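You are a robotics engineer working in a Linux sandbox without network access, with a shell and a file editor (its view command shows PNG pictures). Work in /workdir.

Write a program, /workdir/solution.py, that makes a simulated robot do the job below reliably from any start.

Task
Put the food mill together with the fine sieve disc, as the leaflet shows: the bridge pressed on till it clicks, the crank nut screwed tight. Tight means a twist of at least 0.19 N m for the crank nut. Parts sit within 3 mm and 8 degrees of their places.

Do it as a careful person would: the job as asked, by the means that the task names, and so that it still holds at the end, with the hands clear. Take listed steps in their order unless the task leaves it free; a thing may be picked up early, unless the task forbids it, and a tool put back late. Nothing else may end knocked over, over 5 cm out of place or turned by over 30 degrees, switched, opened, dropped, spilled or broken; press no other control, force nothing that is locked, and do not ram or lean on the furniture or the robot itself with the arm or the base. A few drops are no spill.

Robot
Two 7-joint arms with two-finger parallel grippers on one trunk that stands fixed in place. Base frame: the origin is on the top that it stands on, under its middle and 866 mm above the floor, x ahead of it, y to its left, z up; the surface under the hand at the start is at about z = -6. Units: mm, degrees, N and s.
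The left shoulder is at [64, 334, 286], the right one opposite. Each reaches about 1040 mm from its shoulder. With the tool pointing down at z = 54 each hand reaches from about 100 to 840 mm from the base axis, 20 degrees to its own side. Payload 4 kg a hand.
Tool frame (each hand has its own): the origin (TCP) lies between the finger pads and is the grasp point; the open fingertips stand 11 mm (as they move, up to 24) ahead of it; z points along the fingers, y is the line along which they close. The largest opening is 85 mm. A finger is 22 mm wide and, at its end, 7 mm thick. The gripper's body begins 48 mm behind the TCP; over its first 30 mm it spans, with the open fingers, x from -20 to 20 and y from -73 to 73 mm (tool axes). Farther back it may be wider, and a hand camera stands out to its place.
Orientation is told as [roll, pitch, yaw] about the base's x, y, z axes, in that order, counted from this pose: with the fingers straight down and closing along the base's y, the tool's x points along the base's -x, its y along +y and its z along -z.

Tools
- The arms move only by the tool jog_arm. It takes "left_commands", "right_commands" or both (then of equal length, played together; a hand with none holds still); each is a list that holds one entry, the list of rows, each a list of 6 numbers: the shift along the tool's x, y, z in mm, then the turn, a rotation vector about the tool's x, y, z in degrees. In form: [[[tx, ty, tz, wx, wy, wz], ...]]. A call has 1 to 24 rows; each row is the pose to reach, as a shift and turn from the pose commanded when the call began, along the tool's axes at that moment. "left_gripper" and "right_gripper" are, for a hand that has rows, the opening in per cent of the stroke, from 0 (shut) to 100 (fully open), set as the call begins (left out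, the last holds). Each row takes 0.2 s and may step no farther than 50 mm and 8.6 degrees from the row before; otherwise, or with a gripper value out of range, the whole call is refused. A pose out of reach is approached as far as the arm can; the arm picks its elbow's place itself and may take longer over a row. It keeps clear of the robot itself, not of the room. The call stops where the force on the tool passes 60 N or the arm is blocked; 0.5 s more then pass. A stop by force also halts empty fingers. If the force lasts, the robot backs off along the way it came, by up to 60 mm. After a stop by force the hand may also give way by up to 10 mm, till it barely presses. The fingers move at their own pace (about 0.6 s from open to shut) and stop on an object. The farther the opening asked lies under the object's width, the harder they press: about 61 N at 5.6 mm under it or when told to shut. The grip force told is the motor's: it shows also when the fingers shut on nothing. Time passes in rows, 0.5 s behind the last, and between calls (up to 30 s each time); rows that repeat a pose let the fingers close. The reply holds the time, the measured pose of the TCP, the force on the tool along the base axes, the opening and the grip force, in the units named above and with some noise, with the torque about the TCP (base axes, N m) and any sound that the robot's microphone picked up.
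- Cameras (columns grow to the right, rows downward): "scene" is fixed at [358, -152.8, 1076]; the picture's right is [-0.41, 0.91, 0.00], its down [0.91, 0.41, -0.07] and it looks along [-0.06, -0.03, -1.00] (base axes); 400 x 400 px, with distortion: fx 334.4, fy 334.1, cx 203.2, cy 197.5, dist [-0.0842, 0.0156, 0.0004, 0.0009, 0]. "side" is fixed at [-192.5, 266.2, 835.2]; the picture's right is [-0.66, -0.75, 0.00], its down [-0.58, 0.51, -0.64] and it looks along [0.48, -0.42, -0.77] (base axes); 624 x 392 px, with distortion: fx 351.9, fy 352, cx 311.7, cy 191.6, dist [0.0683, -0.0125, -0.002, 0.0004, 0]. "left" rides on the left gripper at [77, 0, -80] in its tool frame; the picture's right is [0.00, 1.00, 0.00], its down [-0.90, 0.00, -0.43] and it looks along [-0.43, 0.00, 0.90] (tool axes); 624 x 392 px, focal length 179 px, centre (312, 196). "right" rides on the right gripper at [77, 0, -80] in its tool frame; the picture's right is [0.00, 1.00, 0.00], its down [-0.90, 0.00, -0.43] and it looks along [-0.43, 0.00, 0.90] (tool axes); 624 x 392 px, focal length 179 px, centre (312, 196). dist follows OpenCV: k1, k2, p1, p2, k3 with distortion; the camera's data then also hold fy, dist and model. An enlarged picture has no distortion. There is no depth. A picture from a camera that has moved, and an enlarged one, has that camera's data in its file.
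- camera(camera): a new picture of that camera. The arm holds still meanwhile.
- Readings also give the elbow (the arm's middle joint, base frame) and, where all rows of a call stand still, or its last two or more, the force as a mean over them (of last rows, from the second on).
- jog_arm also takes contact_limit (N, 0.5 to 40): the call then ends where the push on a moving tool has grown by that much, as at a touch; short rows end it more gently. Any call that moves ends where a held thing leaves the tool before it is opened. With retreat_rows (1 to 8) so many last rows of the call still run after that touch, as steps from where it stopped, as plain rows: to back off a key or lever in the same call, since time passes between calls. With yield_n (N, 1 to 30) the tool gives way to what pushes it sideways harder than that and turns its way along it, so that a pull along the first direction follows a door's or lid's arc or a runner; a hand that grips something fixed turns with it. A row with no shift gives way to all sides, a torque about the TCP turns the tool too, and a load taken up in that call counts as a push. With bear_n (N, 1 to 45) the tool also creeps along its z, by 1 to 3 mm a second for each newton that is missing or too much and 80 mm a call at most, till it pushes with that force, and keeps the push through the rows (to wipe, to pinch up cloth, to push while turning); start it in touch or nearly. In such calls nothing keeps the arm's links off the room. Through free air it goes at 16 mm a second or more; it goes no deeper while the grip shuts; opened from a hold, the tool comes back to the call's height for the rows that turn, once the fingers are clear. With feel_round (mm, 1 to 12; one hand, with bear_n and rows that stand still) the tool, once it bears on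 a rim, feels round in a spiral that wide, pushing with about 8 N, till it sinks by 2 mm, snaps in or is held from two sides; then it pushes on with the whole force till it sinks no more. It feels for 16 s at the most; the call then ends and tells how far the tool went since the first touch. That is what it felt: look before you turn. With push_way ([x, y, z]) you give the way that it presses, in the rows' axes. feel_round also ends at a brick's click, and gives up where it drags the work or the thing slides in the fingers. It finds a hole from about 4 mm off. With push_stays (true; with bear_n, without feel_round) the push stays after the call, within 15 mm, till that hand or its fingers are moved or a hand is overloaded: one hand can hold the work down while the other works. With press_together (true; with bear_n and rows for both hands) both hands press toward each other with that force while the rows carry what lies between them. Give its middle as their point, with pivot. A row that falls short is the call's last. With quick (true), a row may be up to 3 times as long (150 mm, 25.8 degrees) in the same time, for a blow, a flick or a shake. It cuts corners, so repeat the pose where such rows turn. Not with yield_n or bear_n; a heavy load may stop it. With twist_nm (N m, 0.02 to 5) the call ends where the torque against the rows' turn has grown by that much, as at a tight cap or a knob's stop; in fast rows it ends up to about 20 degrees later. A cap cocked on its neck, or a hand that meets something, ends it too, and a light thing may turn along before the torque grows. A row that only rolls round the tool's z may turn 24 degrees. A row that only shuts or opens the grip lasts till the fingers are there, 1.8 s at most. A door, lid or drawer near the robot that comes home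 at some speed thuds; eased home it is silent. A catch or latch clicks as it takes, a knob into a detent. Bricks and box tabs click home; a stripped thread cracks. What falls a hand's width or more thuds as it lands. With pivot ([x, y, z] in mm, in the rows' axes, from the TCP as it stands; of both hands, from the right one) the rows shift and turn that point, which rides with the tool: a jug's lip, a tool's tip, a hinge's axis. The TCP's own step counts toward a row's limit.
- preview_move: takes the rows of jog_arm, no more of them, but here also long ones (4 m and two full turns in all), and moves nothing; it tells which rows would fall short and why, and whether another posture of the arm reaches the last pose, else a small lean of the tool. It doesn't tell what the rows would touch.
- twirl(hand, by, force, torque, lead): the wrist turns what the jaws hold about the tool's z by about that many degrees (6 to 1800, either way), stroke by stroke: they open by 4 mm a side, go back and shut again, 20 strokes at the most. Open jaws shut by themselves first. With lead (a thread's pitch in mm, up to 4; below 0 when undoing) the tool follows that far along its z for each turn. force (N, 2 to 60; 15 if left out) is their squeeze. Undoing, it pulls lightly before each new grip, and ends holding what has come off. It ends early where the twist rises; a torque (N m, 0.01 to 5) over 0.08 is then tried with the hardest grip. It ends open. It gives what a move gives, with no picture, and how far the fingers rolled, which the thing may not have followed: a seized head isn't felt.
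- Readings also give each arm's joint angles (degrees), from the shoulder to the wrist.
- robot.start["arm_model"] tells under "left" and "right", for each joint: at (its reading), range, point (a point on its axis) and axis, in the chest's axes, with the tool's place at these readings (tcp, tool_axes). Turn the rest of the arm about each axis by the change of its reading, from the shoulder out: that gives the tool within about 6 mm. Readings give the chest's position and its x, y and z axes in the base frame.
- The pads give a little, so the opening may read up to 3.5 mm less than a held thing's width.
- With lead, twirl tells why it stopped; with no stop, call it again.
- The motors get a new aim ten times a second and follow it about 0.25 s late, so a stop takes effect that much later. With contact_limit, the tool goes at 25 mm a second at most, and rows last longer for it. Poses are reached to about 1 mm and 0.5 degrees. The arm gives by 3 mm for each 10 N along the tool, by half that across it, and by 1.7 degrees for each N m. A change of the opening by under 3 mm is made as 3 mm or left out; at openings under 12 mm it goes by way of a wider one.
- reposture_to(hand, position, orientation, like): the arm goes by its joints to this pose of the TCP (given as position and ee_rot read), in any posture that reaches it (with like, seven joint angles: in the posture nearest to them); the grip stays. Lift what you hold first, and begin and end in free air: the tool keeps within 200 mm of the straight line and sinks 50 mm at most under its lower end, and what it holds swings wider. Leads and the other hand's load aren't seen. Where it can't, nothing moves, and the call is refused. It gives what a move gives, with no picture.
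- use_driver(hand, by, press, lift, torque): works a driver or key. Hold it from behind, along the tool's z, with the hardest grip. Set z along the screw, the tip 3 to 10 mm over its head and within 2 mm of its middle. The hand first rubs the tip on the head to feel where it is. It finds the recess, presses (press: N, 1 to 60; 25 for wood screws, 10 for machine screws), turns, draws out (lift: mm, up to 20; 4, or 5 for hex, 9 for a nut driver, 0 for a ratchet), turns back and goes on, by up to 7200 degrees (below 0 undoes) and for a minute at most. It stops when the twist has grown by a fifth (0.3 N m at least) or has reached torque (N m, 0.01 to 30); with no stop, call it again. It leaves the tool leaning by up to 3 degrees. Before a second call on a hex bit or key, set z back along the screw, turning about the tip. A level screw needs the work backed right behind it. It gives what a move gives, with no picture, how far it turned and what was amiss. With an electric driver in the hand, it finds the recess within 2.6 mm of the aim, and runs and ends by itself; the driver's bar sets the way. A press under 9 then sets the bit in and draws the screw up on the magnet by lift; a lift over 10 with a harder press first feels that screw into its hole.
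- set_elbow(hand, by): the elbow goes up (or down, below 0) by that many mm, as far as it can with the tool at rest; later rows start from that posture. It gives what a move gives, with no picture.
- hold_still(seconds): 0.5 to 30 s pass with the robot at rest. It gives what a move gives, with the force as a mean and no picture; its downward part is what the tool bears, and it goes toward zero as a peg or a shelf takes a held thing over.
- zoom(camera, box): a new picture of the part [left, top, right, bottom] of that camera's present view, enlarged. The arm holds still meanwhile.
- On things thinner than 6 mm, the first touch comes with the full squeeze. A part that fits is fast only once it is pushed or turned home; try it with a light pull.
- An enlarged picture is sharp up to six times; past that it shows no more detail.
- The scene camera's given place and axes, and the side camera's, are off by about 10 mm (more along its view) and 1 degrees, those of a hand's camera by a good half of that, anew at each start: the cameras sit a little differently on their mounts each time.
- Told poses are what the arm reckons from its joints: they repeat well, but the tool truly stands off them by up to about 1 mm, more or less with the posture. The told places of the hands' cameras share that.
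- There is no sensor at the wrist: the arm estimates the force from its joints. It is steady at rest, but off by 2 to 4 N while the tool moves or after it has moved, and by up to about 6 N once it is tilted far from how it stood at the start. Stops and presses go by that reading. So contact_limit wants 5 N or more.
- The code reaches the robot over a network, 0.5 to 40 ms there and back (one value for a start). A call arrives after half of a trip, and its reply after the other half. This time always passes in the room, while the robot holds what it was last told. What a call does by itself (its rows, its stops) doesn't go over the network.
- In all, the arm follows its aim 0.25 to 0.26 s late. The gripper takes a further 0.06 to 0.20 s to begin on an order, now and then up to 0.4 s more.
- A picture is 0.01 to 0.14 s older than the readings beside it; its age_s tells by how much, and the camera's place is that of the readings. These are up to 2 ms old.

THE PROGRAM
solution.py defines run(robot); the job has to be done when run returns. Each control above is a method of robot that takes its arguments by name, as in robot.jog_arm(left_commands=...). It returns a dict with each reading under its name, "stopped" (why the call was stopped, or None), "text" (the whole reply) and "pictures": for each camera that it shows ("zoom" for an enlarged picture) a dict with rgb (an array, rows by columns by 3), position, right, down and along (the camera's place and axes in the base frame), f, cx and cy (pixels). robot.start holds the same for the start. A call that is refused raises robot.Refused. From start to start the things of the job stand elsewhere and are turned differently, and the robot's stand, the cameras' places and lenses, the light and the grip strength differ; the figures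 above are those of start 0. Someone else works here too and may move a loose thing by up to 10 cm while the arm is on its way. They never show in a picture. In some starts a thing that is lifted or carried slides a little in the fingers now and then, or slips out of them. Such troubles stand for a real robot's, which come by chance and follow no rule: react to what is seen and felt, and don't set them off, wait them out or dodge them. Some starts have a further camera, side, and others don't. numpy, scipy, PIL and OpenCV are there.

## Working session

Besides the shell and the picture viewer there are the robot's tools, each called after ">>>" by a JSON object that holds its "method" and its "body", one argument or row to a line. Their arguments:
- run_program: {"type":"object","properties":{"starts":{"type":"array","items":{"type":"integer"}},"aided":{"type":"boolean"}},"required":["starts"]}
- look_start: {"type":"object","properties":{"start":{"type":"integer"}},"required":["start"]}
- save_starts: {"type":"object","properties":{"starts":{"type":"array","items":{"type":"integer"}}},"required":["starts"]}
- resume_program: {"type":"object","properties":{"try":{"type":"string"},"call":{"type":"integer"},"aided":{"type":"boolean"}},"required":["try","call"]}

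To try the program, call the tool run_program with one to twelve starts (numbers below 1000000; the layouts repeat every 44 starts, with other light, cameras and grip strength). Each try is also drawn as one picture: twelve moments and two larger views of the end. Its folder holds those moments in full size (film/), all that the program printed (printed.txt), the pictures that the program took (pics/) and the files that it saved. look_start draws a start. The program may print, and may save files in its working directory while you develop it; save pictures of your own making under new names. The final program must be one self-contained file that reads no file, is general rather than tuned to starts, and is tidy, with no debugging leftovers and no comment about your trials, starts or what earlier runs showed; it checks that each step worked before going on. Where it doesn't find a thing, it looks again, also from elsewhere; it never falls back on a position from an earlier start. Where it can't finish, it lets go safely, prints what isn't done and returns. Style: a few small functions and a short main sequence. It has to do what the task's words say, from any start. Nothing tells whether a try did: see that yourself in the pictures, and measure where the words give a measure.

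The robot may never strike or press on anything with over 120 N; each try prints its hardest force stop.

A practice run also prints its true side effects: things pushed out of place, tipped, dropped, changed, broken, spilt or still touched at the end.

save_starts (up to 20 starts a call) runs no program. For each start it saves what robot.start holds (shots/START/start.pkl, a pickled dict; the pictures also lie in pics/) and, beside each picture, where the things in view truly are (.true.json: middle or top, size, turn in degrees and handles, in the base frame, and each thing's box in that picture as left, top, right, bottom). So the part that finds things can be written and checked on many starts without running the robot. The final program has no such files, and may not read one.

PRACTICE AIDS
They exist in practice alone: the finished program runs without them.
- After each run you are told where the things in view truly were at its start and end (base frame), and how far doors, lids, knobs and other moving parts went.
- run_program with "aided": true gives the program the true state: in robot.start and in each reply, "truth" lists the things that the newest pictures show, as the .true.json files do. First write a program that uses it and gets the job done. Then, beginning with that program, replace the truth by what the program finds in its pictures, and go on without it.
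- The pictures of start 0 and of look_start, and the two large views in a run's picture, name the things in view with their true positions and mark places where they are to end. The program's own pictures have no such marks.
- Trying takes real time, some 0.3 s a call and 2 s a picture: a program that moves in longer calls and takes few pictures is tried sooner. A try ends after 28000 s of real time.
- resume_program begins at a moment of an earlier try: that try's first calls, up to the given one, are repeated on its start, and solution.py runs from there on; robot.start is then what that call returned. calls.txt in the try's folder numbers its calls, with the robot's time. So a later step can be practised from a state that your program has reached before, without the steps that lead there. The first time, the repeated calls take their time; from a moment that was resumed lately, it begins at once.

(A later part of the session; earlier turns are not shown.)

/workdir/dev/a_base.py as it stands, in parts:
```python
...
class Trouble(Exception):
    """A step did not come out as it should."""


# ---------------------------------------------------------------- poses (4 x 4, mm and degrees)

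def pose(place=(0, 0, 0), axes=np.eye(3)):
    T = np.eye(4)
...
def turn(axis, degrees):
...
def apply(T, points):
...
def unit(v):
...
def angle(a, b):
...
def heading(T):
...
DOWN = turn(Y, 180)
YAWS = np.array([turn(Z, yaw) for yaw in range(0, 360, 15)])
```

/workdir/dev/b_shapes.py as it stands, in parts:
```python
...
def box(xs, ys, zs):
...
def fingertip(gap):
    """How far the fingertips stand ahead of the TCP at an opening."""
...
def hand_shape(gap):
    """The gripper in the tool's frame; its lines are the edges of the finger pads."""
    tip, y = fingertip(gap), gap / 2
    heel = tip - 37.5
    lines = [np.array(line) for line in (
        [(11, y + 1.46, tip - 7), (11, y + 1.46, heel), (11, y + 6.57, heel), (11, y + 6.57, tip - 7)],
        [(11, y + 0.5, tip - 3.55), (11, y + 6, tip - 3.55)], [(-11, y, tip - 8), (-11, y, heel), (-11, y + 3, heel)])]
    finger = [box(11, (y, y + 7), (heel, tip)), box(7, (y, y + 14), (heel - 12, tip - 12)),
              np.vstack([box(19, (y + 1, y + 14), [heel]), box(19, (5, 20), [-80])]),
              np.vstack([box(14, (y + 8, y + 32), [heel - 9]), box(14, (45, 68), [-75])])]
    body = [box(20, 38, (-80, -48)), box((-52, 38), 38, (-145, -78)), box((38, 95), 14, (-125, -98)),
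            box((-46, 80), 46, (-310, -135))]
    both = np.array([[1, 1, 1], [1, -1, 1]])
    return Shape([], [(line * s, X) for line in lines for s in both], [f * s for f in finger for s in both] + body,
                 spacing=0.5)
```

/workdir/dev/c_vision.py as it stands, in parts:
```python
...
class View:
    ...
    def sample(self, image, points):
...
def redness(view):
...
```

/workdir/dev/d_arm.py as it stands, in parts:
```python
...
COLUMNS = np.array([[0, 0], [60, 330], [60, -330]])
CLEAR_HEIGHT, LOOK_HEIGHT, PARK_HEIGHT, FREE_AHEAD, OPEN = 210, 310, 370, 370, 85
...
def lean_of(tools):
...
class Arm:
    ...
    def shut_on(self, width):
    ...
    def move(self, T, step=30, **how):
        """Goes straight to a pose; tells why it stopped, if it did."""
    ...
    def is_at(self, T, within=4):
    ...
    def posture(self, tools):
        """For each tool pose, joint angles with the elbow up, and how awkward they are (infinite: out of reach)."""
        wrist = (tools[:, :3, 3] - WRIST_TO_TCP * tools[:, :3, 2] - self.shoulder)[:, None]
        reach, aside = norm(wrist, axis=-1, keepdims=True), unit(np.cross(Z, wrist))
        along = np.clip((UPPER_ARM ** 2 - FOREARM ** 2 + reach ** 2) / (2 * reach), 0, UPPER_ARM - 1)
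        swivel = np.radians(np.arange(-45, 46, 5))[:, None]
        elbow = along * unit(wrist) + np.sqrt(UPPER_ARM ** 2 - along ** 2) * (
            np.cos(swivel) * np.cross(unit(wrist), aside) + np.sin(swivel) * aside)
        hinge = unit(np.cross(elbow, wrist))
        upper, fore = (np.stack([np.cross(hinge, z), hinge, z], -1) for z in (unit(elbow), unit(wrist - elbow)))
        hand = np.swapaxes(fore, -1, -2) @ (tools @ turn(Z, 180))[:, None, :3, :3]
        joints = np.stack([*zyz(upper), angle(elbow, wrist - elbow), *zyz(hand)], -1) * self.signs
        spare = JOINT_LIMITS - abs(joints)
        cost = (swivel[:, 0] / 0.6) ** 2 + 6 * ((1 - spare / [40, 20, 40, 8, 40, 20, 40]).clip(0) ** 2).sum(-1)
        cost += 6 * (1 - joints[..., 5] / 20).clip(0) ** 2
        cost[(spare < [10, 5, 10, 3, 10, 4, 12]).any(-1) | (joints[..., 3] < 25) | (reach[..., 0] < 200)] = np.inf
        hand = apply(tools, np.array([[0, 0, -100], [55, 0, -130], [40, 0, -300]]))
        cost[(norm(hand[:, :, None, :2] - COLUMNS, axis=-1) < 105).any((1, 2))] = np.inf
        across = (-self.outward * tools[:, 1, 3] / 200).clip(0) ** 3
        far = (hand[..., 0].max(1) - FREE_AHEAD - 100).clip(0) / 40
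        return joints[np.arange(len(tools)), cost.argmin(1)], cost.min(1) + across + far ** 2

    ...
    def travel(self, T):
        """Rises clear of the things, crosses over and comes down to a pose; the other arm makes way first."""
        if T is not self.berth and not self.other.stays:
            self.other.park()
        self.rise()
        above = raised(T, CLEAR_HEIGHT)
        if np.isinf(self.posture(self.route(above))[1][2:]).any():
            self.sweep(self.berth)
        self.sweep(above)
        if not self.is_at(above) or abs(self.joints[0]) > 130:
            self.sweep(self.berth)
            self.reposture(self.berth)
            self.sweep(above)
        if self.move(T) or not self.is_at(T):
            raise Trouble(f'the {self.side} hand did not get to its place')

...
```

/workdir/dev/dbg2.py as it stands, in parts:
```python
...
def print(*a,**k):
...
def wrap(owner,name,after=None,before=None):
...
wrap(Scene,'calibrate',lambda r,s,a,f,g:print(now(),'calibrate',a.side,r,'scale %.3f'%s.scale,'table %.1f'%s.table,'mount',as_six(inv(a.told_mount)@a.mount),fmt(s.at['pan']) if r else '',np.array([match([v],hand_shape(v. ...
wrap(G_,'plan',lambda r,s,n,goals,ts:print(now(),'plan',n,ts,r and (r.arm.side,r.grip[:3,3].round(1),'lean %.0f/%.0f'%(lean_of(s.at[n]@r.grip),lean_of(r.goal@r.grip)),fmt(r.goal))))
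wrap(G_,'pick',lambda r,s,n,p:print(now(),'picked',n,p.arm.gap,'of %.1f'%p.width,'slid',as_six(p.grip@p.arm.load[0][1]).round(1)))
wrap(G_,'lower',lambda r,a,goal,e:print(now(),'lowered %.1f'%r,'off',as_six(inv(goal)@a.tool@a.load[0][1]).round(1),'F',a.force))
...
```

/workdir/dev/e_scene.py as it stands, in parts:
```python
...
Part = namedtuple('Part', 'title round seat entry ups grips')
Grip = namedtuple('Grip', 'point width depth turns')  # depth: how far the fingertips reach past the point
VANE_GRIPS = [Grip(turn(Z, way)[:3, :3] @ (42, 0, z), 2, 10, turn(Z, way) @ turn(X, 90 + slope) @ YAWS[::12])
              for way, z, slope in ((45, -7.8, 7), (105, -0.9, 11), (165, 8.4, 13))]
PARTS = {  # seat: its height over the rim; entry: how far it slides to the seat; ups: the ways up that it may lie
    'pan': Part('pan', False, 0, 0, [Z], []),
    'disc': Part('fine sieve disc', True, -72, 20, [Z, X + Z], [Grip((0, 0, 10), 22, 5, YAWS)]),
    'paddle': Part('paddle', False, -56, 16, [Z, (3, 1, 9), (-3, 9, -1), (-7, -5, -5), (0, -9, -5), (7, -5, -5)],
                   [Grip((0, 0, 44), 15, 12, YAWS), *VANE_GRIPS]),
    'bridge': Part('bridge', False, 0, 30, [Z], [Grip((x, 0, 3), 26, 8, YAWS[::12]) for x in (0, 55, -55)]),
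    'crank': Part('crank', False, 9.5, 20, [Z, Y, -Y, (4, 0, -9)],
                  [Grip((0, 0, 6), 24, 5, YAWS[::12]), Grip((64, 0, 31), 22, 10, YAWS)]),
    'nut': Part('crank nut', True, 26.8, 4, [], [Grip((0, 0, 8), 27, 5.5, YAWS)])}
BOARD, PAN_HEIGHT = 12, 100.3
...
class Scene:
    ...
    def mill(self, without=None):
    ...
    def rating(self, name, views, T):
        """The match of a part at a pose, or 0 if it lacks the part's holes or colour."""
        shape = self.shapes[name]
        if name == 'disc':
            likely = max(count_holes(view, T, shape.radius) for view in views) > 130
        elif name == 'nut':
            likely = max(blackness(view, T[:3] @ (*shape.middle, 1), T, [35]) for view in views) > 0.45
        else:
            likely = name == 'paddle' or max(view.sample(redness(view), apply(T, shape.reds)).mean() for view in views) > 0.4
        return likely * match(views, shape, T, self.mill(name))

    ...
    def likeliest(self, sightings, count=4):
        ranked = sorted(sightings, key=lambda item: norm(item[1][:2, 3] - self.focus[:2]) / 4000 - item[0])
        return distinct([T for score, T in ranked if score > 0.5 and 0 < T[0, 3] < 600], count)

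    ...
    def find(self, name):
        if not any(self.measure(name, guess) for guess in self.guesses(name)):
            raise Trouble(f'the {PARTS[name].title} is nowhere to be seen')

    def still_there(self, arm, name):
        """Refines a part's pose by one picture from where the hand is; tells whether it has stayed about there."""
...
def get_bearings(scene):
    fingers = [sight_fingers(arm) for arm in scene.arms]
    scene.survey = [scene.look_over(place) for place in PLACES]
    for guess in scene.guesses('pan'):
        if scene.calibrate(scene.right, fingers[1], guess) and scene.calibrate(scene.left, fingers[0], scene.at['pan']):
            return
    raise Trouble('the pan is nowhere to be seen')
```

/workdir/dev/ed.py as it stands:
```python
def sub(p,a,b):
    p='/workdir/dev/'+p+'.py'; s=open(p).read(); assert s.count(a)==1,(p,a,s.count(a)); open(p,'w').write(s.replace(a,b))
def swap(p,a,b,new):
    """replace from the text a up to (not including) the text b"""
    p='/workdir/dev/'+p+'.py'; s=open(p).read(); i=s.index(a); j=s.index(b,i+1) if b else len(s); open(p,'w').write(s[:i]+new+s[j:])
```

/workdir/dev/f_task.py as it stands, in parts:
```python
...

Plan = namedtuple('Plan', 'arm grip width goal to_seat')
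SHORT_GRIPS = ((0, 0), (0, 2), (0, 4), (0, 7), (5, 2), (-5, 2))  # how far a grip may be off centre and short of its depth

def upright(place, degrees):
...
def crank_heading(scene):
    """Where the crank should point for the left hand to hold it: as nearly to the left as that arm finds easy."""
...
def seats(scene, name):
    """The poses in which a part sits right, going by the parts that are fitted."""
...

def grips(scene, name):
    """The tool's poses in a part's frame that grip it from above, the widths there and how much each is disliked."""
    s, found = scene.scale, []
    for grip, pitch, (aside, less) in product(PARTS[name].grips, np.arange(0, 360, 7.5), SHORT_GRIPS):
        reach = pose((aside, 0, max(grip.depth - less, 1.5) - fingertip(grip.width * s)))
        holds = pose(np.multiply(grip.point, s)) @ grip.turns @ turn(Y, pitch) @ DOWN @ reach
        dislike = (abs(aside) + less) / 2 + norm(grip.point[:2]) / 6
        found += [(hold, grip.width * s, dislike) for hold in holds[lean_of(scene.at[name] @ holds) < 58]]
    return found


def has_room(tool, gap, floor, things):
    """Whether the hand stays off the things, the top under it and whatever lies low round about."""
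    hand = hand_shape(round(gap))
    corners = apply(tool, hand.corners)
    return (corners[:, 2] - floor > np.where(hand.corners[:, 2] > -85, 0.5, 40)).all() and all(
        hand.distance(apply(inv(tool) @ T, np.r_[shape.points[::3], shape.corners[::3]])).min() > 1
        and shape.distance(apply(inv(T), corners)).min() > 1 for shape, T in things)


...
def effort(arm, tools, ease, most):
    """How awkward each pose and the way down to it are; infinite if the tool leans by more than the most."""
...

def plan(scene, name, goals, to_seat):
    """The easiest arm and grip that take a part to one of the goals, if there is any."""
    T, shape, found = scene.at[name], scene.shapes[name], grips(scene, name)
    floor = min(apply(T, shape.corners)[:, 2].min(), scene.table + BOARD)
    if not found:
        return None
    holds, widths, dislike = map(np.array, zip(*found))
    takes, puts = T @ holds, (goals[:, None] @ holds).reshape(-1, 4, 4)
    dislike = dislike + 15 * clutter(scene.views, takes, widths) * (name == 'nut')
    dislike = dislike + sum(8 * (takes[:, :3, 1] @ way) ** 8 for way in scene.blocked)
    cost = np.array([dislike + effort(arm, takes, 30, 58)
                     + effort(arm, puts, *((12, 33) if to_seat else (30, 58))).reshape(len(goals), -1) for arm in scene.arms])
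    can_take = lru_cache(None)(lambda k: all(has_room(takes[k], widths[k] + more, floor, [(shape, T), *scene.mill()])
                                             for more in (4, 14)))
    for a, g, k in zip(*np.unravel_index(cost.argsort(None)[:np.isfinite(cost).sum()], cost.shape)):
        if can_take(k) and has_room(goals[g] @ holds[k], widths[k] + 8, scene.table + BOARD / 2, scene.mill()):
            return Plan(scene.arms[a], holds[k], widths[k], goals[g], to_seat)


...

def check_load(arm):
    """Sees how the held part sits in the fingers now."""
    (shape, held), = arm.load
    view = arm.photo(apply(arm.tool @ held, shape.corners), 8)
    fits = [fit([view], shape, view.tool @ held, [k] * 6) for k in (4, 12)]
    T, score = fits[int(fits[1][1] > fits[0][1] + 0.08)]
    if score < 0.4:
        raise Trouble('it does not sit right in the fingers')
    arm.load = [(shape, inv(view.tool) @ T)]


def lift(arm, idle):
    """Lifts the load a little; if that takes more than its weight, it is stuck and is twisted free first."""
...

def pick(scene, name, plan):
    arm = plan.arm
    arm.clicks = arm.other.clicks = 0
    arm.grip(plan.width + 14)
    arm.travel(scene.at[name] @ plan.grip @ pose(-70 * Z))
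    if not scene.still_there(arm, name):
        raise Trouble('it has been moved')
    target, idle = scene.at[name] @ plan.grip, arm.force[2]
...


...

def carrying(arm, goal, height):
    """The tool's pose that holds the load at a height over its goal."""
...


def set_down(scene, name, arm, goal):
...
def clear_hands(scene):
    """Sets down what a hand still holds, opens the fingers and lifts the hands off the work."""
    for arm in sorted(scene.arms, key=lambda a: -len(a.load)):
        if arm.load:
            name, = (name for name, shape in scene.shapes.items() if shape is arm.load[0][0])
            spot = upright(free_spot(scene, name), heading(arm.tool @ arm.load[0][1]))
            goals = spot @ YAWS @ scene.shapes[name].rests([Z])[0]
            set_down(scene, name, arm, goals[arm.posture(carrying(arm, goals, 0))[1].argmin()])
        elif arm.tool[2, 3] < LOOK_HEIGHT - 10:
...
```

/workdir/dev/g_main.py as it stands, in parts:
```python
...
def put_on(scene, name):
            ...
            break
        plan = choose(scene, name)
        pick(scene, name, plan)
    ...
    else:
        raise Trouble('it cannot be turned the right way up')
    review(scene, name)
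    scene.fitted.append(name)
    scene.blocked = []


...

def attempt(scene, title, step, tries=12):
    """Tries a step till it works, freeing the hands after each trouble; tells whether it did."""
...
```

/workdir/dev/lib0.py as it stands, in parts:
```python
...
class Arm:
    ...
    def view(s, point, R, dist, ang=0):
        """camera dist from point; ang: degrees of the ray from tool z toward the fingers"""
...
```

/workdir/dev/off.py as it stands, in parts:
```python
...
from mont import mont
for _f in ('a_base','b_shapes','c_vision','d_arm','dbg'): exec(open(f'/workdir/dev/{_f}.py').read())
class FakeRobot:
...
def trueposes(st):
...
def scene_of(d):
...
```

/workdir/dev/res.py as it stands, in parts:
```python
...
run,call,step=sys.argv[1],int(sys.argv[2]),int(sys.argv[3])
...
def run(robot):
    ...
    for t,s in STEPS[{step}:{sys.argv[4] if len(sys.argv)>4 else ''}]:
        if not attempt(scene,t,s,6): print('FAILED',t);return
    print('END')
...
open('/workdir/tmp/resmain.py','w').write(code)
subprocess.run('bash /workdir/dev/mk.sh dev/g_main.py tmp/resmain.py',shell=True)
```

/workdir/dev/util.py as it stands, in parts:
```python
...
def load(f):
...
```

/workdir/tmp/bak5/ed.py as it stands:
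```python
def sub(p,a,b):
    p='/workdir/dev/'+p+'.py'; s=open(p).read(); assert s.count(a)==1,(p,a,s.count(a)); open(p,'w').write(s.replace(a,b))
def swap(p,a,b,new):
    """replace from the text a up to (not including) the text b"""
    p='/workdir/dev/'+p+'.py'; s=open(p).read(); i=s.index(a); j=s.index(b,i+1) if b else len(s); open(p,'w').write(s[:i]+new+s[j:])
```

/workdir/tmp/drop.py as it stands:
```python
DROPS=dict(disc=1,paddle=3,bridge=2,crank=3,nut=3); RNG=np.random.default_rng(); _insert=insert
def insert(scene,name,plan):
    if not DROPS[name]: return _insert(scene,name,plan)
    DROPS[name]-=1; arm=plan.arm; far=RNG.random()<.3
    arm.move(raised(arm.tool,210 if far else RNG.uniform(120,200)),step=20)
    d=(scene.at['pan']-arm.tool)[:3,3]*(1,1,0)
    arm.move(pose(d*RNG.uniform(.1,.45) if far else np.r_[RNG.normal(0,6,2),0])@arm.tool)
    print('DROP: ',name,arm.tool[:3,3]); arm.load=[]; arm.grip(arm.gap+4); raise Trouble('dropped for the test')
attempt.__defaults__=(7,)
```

```bash
cd /workdir && mkdir -p tmp/bak6 && cp dev/[a-g]_*.py tmp/bak6/ && cat > tmp/x.py <<'E'
import sys; sys.path.insert(0,'dev')
from ed import *
sub('b_shapes',"np.vstack([box(14, (y + 8, y + 32), [heel - 9]), box(14, (45, 68), [-75])])]","np.vstack([box(17, (y + 8, y + 36), [heel - 8]), box(17, (45, 72), [-75])])]")
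sub('d_arm',"""        cost[(norm(hand[:, :, None, :2] - COLUMNS, axis=-1) < 105).any((1, 2))] = np.inf""",
"""        cost[(norm(hand[:, :, None, :2] - COLUMNS * (1, self.outward), axis=-1) < (105, 105, 190)).any((1, 2))] = np.inf""")
sub('d_arm',"""        if self.move(T) or not self.is_at(T):""","""        if self.move(T, **{'contact_limit': 10} if T[2, 3] < CLEAR_HEIGHT else {}) or not self.is_at(T):""")
sub('e_scene',"'bridge': Part('bridge', False, 0, 30, [Z], ","'bridge': Part('bridge', False, 0, 30, [Z, -Z], ")
swap('e_scene',"        else:\n            likely = name == 'paddle' or","        return likely *","""        else:
            red = max(view.sample(redness(view), apply(T, shape.reds)).mean() for view in views) > 0.4
            likely = 0.8 * (not red) if name == 'bridge' and T[2, 2] < 0 else red or name == 'paddle'
""")
sub('e_scene',"/ 4000 - item[0]","/ 8000 - item[0]")
swap('f_task',"Plan = namedtuple","SHORT_GRIPS","""Plan = namedtuple('Plan', 'cost arm grip width goal where')
SEAT, TABLE, AIR = (12, 33), (30, 58), (200, 100)  # how far the tool leans there with ease, and at the most
MEETING = pose((FREE_AHEAD, 0, 280))  # where one hand gives a part to the other
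""")
swap('f_task',"def grips(","def has_room",'''def grips(scene, name, T, most):
    """The tool's poses in a part's frame that grip it at a pose, the widths there and how much each is disliked."""
    s, found = scene.scale, []
    for grip, pitch, (aside, less) in product(PARTS[name].grips, np.arange(0, 360, 7.5), SHORT_GRIPS):
        reach = pose((aside, 0, max(grip.depth - less, 1.5) - fingertip(grip.width * s)))
        holds = pose(np.multiply(grip.point, s)) @ grip.turns @ turn(Y, pitch) @ DOWN @ reach
        dislike = (abs(aside) + less) / 2 + norm(grip.point[:2]) / 6
        found += [(hold, grip.width * s, dislike) for hold in holds[lean_of(T @ holds) < most]
                  if not any(alike(T @ hold, tried) for tried in scene.blocked)]
    return found


def alike(tool, other):
    return (abs((tool * other)[:3, 1:3].sum(0)) > 0.94).all() and norm((tool - other)[:3, 3]) < 20


''')
swap('f_task',"def plan(","def check_load",'''def plan(scene, name, goals, where, arms=None, start=None, hand=()):
    """The easiest arm and grip that take a part to one of the goals, from where it lies or from a start in the air."""
    shape, (T, leans) = scene.shapes[name], (scene.at[name], TABLE) if start is None else (start, AIR)
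    floor, found = min(apply(T, shape.corners)[:, 2].min(), scene.table + BOARD), grips(scene, name, T, leans[1])
    if not found:
        return None
    holds, widths, dislike = map(np.array, zip(*found))
    takes, puts, arms = T @ holds, (goals[:, None] @ holds).reshape(-1, 4, 4), arms or scene.arms
    dislike = dislike + 15 * clutter(scene.views, takes, widths) * (name == 'nut')
    cost = np.array([dislike + effort(arm, takes, *leans) + effort(arm, puts, *where).reshape(len(goals), -1) for arm in arms])
    can_take = lru_cache(None)(lambda k: all(has_room(takes[k], widths[k] + more, floor, [(shape, T), *scene.mill()])
                                             for more in (4, 14)))
    for a, g, k in zip(*np.unravel_index(cost.argsort(None)[:np.isfinite(cost).sum()], cost.shape)):
        if can_take(k) and has_room(goals[g] @ holds[k], widths[k] + 8, scene.table + BOARD / 2, [*scene.mill(), *hand]):
            return Plan(cost[a, g, k], arms[a], holds[k], widths[k], goals[g], where)


def ways_by_both_hands(scene, name):
    """Pairs of plans: one hand holds the part up with its top toward the other, which takes it to its seat."""
    for arm, yaw in product(scene.arms, YAWS[::6]):
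        shown = MEETING @ turn(X, 90 * arm.outward) @ yaw
        second = plan(scene, name, seats(scene, name), SEAT, [arm.other], shown)
        first = second and plan(scene, name, shown[None], AIR, [arm], hand=[(hand_shape(second.width + 8), shown @ second.grip)])
        if first:
            yield first, second


def choose(scene, name):
    """Plans that seat a part; failing that, one that sets it down upright, or else with its top toward an arm."""
    if best := plan(scene, name, seats(scene, name), SEAT):
        return [best]
    if ways := name == 'bridge' and list(ways_by_both_hands(scene, name)):
        return min(ways, key=lambda way: way[0].cost + way[1].cost)
    spots = pose(free_spot(scene, name)) @ YAWS
    for tilt in (0, 20, 90, 112, 135):
        rests = scene.shapes[name].rests([turn(X, way * tilt)[:3, 2] for way in (1, -1)])
        if best := plan(scene, name, np.vstack([spots[::3 if tilt < 90 else 12] @ rest for rest in rests]), TABLE):
            return [best]
    scene.blocked = []
    raise Trouble('no hand can take it as it lies')


''')
swap('f_task',"def pick(","def carrying",'''def grasp(scene, name, plan):
    """Shuts the fingers on a part where it is seen; gives the downward force that the empty hand reads."""
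    arm = plan.arm
    scene.blocked.append(scene.at[name] @ plan.grip)
    arm.grip(plan.width + 14)
    arm.travel(scene.at[name] @ plan.grip @ pose(-70 * Z))
    if not scene.still_there(arm, name):
        raise Trouble('it has been moved')
    target, idle = scene.at[name] @ plan.grip, arm.force[2]
    arm.move(target, step=5, contact_limit=8)
    if not arm.is_at(target, 2.5):
        raise Trouble('something is in the way of the fingers')
    arm.shut_on(plan.width)
    arm.load, scene.blocked = [(scene.shapes[name], inv(plan.grip))], []
    arm.clicks = arm.other.clicks = 0
    return idle


def pick(scene, name, plan):
    arm = plan.arm
    lift(arm, grasp(scene, name, plan))
    check_load(arm)
    if norm((inv(arm.load[0][1]) - plan.grip)[:3, 3]) > 6:
        arm.move(scene.at[name] @ plan.grip, step=5, contact_limit=6)
        let_go(arm)
        raise Trouble('it slides in the fingers')


def hand_over(scene, name, first, second):
    giver = first.arm
    giver.travel(carrying(giver, first.goal, 0))
    check_load(giver)
    scene.at[name], giver.stays = giver.tool @ giver.load[0][1], True
    grasp(scene, name, second)
    let_go(giver)


def let_go(arm):
    arm.load, arm.stays = [], False
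    arm.grip(min(arm.gap + 9, OPEN))
    arm.move(arm.tool @ pose(-60 * Z), step=10)


''')
swap('f_task',"            spot = upright(free_spot","            set_down(scene, name, arm, goals[","""            goals = pose(free_spot(scene, name)) @ YAWS @ scene.shapes[name].rests([-arm.load[0][1][2, :3]])[0]
""")
sub('f_task',"""    for arm in sorted(scene.arms, key=lambda a: -len(a.load)):
        if arm.load:
""","""    for arm in sorted(scene.arms, key=lambda a: len(a.load)):
        arm.stays = False
        if arm.load:
""")
swap('g_main',"        plan = choose(scene, name)","    else:\n        raise Trouble('it cannot be","""        plans = choose(scene, name)
        pick(scene, name, plans[0])
        if len(plans) > 1:
            hand_over(scene, name, *plans)
        if plans[-1].where == SEAT:
            insert(scene, name, plans[-1])
            break
        set_down(scene, name, plans[0].arm, plans[0].goal)
""")
sub('g_main',"    scene.fitted.append(name)\n    scene.blocked = []\n","    scene.fitted.append(name)\n")
swap('dbg2',"wrap(G_,'plan'","wrap(G_,'pick'","""wrap(G_,'choose',lambda R,s,n:[print(now(),'plan',n,r.where==SEAT,(r.arm.side,r.grip[:3,3].round(1),'lean %.0f/%.0f cost %.1f'%(lean_of(s.at[n]@r.grip),lean_of(r.goal@r.grip),r.cost),fmt(s.at[n]),'->',fmt(r.goal))) for r in R])
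""")
E
python3 tmp/x.py; cat > tmp/p1.py <<'E'
# offline plans over all layouts and odd poses
exec(open('/workdir/dev/off.py').read())
def clutter(v,t,w): return 0
def free_spot(scene,name): return np.r_[scene.at[name][:2,3],scene.table+6]
ONLY=os.environ.get('ONLY')
for st in map(int,sys.argv[1:]):
    s,P=trueposes(st);sc=scene_of(dict(scale=s,at=P,fitted=['pan']));o=[];t0=time.time()
    for name in ('disc','paddle','bridge','crank','nut'):
        T0=P[name];sh=sc.shapes[name];r=[]
        ups={'disc':[Z],'paddle':[unit(np.array([0,-.36,.93])),X,unit(np.array([0,-1,-.5]))],'bridge':[Z,-Z,unit(np.array([0,.5,-1]))],'crank':[Z,Y,-Y,unit(np.array([-.47,0,-.88]))],'nut':[Z,X,-Z]}[name]
        for rest in sh.rests(ups) if ONLY in (None,name) else []:
            sc.at[name]=upright((*T0[:2,3],sc.table+12),heading(T0))@rest
            try: r.append('+'.join('%s%.0f/%.0f%s'%(p.arm.side[0],lean_of(sc.at[name]@p.grip),lean_of(p.goal@p.grip),'' if p.where==SEAT else '>%.0f'%angle(p.goal[:3,2],Z)+('x%.0f c%.0f %s'%(p.grip[0,3],p.cost,p.goal[:3,0].round()) if p.where==AIR else '')) for p in choose(sc,name)))
            except Trouble: r.append('NONE')
        o.append(name[:3]+' '+','.join(r));sc.at[name]=seats(sc,name)[0];sc.fitted.append(name)
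    print(st,crank_heading(sc),*o,'%.0fs'%(time.time()-t0),flush=True)
E
ONLY=bridge python3 tmp/p1.py 0 13 20 35 39 8
```

```text
0 90 dis  pad  bri r0/0,r0/90>90x-53 c11 [-0. -0.  1.]+l180/0,NONE cra  nut  4s
13 90 dis  pad  bri l0/0,r0/90>90x55 c11 [1. 0. 0.]+l180/0,NONE cra  nut  5s
20 85 dis  pad  bri r0/0,r0/90>90x54 c11 [1. 0. 0.]+l180/0,NONE cra  nut  4s
35 90 dis  pad  bri r0/0,r0/90>90x53 c11 [1. 0. 0.]+l180/0,NONE cra  nut  4s
39 80 dis  pad  bri r0/0,r0/90>90x-53 c11 [ 0.  0. -1.]+l180/0,NONE cra  nut  4s
8 90 dis  pad  bri l0/0,r0/90>90x52 c11 [1. 0. 0.]+l180/0,NONE cra  nut  4s
```

```bash
cd /workdir && cat > tmp/x.py <<'E'
import sys; sys.path.insert(0,'dev')
from ed import *
swap('e_scene',"Grip = namedtuple","PARTS = {","""Grip = namedtuple('Grip', 'point width depth turns dislike', defaults=[0])  # depth: how far the fingertips pass the point
VANE_GRIPS = [Grip(turn(Z, way)[:3, :3] @ (42, 0, z), 2, 10, turn(Z, way) @ turn(X, 90 + slope) @ YAWS[::12], 7)
              for way, z, slope in ((45, -7.8, 7), (105, -0.9, 11), (165, 8.4, 13))]
BRIDGE_GRIPS = [Grip((x, 0, 3), 26, 8, turn(X, skew) @ YAWS[::12], abs(x) / 6 + abs(skew))
                for x in (0, 55, -55) for skew in (0, 14, -14, 28, -28)]
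""")
sub('e_scene',"[Grip((x, 0, 3), 26, 8, YAWS[::12]) for x in (0, 55, -55)]","BRIDGE_GRIPS")
sub('e_scene',"Grip((64, 0, 31), 22, 10, YAWS)","Grip((64, 0, 31), 22, 10, YAWS, 10)")
sub('f_task',"norm(grip.point[:2]) / 6","grip.dislike")
E
python3 tmp/x.py; ONLY=bridge python3 tmp/p1.py 0 13 20; python3 dev/res.py 032_start13 501 3 5
```

```text
0 90 dis  pad  bri r0/0,r0/90>90x-53 c11 [-0. -0.  1.]+l180/0,r13/90>90x-53 c29 [-0. -0.  1.]+l153/0 cra  nut  14s
13 90 dis  pad  bri l0/0,r0/90>90x55 c11 [1. 0. 0.]+l180/0,r13/76>90x-55 c26 [-1.  0. -0.]+l153/0 cra  nut  14s
20 85 dis  pad  bri r0/0,r0/90>90x54 c11 [1. 0. 0.]+l180/0,r13/90>90x-54 c26 [-0. -0.  1.]+l153/0 cra  nut  14s
```

>>> {"method": "resume_program", "body": {
  "try": "032_start13",
  "call": 501
}}

```text
start 13: the program ran to its end; ended at 1321 s after 93 calls; force stops 0; side effects: fm fine was dropped, not set down; fm paddle was dropped, not set down; fm bridge was dropped, not set down; picture: runs/033_start13/film.png
truly, at the start (base frame, mm): food mill pan middle [335.0, 158.0, 54.0], turned -92.0 degrees; fine sieve disc middle [239.0, 363.0, 26.0], turned 28.0 degrees; mill paddle middle [278.0, 21.0, 48.0], turned -60.0 degrees; mill crank middle [320.0, -172.0, 41.0], turned -90.0 degrees; mill bridge middle [409.0, -114.0, 25.0], turned -90.0 degrees; crank nut middle [243.0, -130.0, 18.0], turned 162.0 degrees; nutcracker lever middle [663.0, 314.0, 202.0], turned to -0.0 degrees (shut 0.0, open 62.0); food mill right board middle [325.0, -114.0, 19.0], turned -90.0 degrees; food mill leaflet middle [592.0, -7.0, 131.0], turned -88.0 degrees; hazelnut cup middle [277.0, -321.0, 36.0], turned -120.0 degrees
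truly, at the end (base frame, mm): food mill pan middle [335.0, 158.0, 54.0], turned -92.0 degrees; fine sieve disc middle [380.0, 156.0, 42.0], turned -102.0 degrees; mill paddle middle [380.0, 167.0, 79.0], turned 0.0 degrees; mill crank middle [320.0, -173.0, 41.0], turned -90.0 degrees; mill bridge middle [381.0, 157.0, 103.0], turned -92.0 degrees; crank nut middle [202.0, -108.0, 18.0], turned -159.0 degrees; food mill leaflet middle [592.0, -7.0, 131.0], turned -88.0 degrees; food mill right board middle [325.0, -115.0, 19.0], turned -90.0 degrees; nutcracker lever middle [663.0, 314.0, 202.0], turned to -0.0 degrees (shut 0.0, open 62.0); food mill left board middle [333.0, 434.0, 4.0], turned -89.0 degrees; nutcracker middle [632.0, 314.0, 35.0], turned -90.0 degrees; oat cup middle [278.0, -481.0, 36.0], turned -120.0 degrees; coarse sieve disc middle [393.0, 487.0, 26.0], turned -89.0 degrees; muesli bowl middle [476.0, -447.0, 24.0], turned 90.0 degrees; hazelnut cup middle [277.0, -321.0, 36.0], turned -120.0 degrees
truly, parts that move: nutcracker lever turns from 0 (shut) to 62 (open) degrees: -0 at the start, -0 to -0 on the way, -0 at the end; citrus press lever turns from 0 (shut) to 65 (open) degrees: -0 at the start, -0 to -0 on the way, -0 at the end; oat flaker crank turns from 0 (shut) to 360 (open) degrees: 0 at the start, 0 to 0 on the way, 0 at the end
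END
```

```bash
cd /workdir; cut -c1-200 runs/033_start13/trace.txt; python3 dev/mont.py tmp/a.png 3 $(ls runs/033_start13/ov*_{still_there,check_load}_bridge.jpg | sort | head -6)
```

```text
[ 1130 #513] measure bridge False
[ 1150 #524] sightings [([390, -124, 28], 0.75), ([393, -169, 29], 0.5)]
[ 1191 #531] measure bridge True
[ 1191 #531] plan bridge False ('right', array([ 54.8,   0. , -12.8]), 'lean 1/90 cost 9.4', '[ 390.2 -123.7   30. ] up[-0.02 -0.   -1.  ] h-86.2', '->', '[370.   0. 280.] up[0. 1. 0.] h0.0')
[ 1191 #531] plan bridge True ('left', array([ 0. , -0. , 18.7]), 'lean 179/0 cost 0.2', '[ 390.2 -123.7   30. ] up[-0.02 -0.   -1.  ] h-86.2', '->', '[380.1 156.7  98.6] up[0. 0.] h-91.8')
   fit [ 1222 #538] still_there bridge 0.99 [ 390.5 -123.6   30.3] up[-0.02 -0.   -1.  ] h-86.0 d [-0.1 -0.3 -0.3  0.   0.1 -0.1]
   fit [ 1233 #545] check_load bridge 0.92 [ 390.9 -122.8   60.4] up[-0.03 -0.   -1.  ] h-85.7 d [ 1.   0.1  2.1 -0.4  0.1 -0.1]
[ 1233 #545] picked bridge 26.0 of 25.9 slid [ 1.   0.1  2.1 -0.4  0.1 -0.1]
   fit [ 1243 #550] check_load bridge 0.77 [369.9  -0.4 280.5] up[-0.01  1.   -0.01] h0.7 d [ 0.2 -0.2 -1.  -0.6 -0.5 -0.3]
   fit [ 1249 #554] still_there bridge 0.86 [370.7   0.1 280.6] up[-0.01  1.   -0.01] h0.6 d [ 0.4 -0.   0.3  0.1  0.1  0.4]
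   fit [ 1275 #566] still_there pan 0.92 [380.4 156.8  98.3] up[ 0.1 -0.1] h-91.9 d [-0.1  0.3 -0.2 -0.   0.1 -0.1]
   fit [ 1275 #567] check_load bridge 0.84 [380.1 156.4 192. ] up[-1.3 -0.7] h-91.8 d [ 0.8 -0.1  1.   1.4  0.7  0.2]
   fit [ 1278 #569] check_load bridge 0.84 [379.8 155.8 140.1] up[0.5 0.1] h-91.8 d [-0.  -0.2 -0.2 -0.9 -0.3  0.1]
   fit [ 1278 #570] still_there pan 0.93 [380.5 156.8  98. ] up[ 0.2 -0. ] h-91.9 d [ 0.   0.  -0.3 -0.1 -0.   0. ]
[ 1290 #577] lowered 2.1 off [ 0.4 -0.4  2.1 -0.8  0.2  0.1] F [-0.4 -0.9  1.3]
   fit [ 1304 #587] review pan 0.91 [380.6 156.7  98.3] up[ 0.1 -0. ] h-92.1 d [ 0.1  0.1  0.3  0.  -0.  -0.2]
   fit [ 1304 #587] review paddle 0.84 [380.4 155.6  43.2] up[-0.2  0. ] h0.6 d [ 0.  -0.1  0.5 -0.4 -0.3  0.7]
   fit [ 1304 #587] review bridge 0.95 [380.8 156.3  99.5] up[-1.3  0.2] h-91.9 d [ 0.5  0.3  1.5  1.4 -0.1 -0.1]
[ 1304 #587] STEP put on the bridge True
   fit [ 1310 #590] still_there pan 0.93 [380.5 156.5  98.2] up[ 0.2 -0.1] h-92.0 d [ 0.2 -0.1 -0.2 -0.1  0.   0.1]
   >>> [ 1316 #593] jog_arm 15 heard: snap
[ 1321 #594] STEP press the bridge till it clicks True
END
cpu 52
```

View /workdir/tmp/a.png

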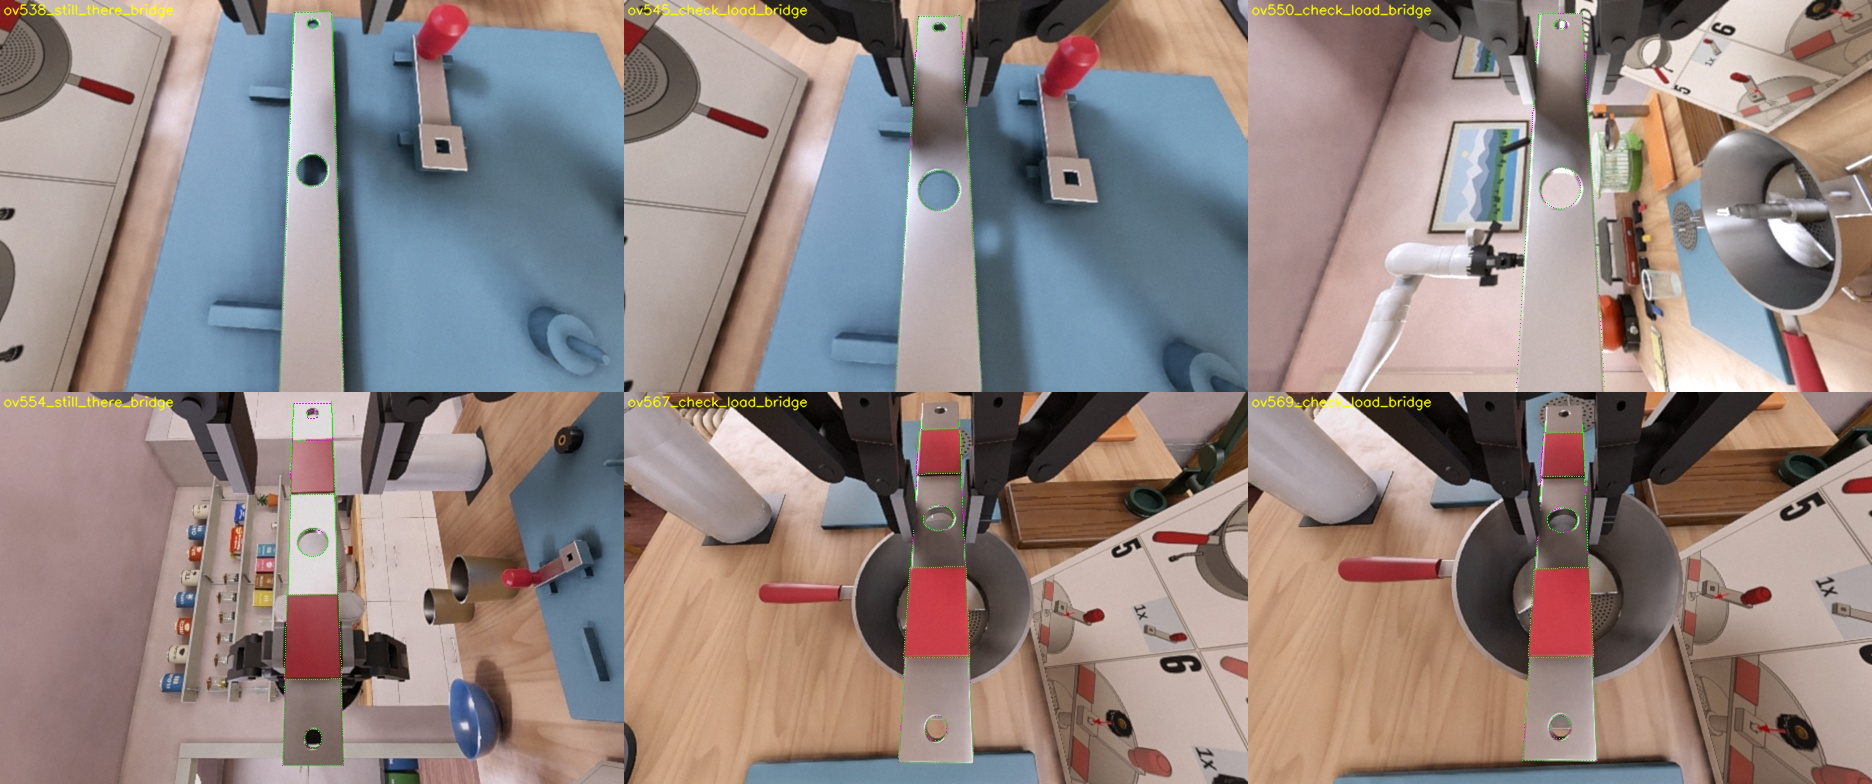

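```bash
cd /workdir && sed -i "s#dev/g_main.py tmp/resmain.py'#dev/g_main.py \$EXTRA tmp/resmain.py'#; s/attempt(scene,t,s,6)/attempt(scene,t,s)/" dev/res.py && cat > tmp/x.py <<'E'
import sys; sys.path.insert(0,'dev')
from ed import *
sub('a_base','''    """A step did not come out as it should."""
''','''    """A step did not come out as it should."""


class Lost(Trouble):
    """A thing was looked for everywhere in vain."""
''')
sub('e_scene',"raise Trouble(f'the {PARTS[name].title} is nowhere","raise Lost(f'the {PARTS[name].title} is nowhere")
sub('e_scene',"raise Trouble('the pan is nowhere","raise Lost('the pan is nowhere")
swap('g_main',"def attempt","def run",'''def attempt(scene, title, step, patience=14):
    """Tries a step till it works, freeing the hands after each trouble; tells whether it did."""
    while patience > 0:
        try:
            step(scene)
            return True
        except (Trouble, scene.robot.Refused) as trouble:
            print(f'{title}: {trouble}')
            patience -= 7 if isinstance(trouble, Lost) else 1
            with suppress(Trouble, scene.robot.Refused):
                clear_hands(scene)
    return False


''')
E
python3 tmp/x.py; sed -i 's/^DROPS=dict([^)]*)/DROPS=dict(disc=0,paddle=0,bridge=2,crank=4,nut=4)/; s/attempt.__defaults__=(7,)/attempt.__defaults__=(9,)/' tmp/drop.py; EXTRA=tmp/drop.py python3 dev/res.py 032_start13 501 3 7
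```

```text
(no output)
```

>>> {"method": "resume_program", "body": {
  "try": "032_start13",
  "call": 501
}}

```text
start 13: the program ran to its end; ended at 4210 s after 1151 calls; force stops 0; side effects: fm fine was dropped, not set down; fm paddle was dropped, not set down; fm crank was dropped, not set down; fm bridge was dropped, not set down; picture: runs/034_start13/film.png
truly, at the start (base frame, mm): food mill pan middle [335.0, 158.0, 54.0], turned -92.0 degrees; fine sieve disc middle [239.0, 363.0, 26.0], turned 28.0 degrees; mill paddle middle [278.0, 21.0, 48.0], turned -60.0 degrees; mill crank middle [320.0, -172.0, 41.0], turned -90.0 degrees; mill bridge middle [409.0, -114.0, 25.0], turned -90.0 degrees; crank nut middle [243.0, -130.0, 18.0], turned 162.0 degrees; nutcracker lever middle [663.0, 314.0, 202.0], turned to -0.0 degrees (shut 0.0, open 62.0); food mill right board middle [325.0, -114.0, 19.0], turned -90.0 degrees; food mill leaflet middle [592.0, -7.0, 131.0], turned -88.0 degrees; hazelnut cup middle [277.0, -321.0, 36.0], turned -120.0 degrees
truly, at the end (base frame, mm): food mill pan middle [357.0, 129.0, 54.0], turned -84.0 degrees; fine sieve disc middle [402.0, 134.0, 42.0], turned -94.0 degrees; mill paddle middle [399.0, 145.0, 79.0], turned 16.0 degrees; mill crank middle [392.0, 164.0, 130.0], turned 106.0 degrees; mill bridge middle [402.0, 134.0, 103.0], turned 85.0 degrees; crank nut middle [325.0, -26.0, 18.0], turned -172.0 degrees; food mill right board middle [322.0, -117.0, 19.0], turned -91.0 degrees; food mill leaflet middle [603.0, -8.0, 132.0], turned -90.0 degrees; hazelnut cup middle [277.0, -321.0, 36.0], turned -120.0 degrees; oat cup middle [278.0, -481.0, 36.0], turned -120.0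 degrees; muesli bowl middle [476.0, -447.0, 24.0], turned 90.0 degrees
truly, parts that move: nutcracker lever turns from 0 (shut) to 62 (open) degrees: -0 at the start, -0 to -0 on the way, -0 at the end; citrus press lever turns from 0 (shut) to 65 (open) degrees: -0 at the start, -0 to -0 on the way, -0 at the end
FAILED put on the crank nut
```

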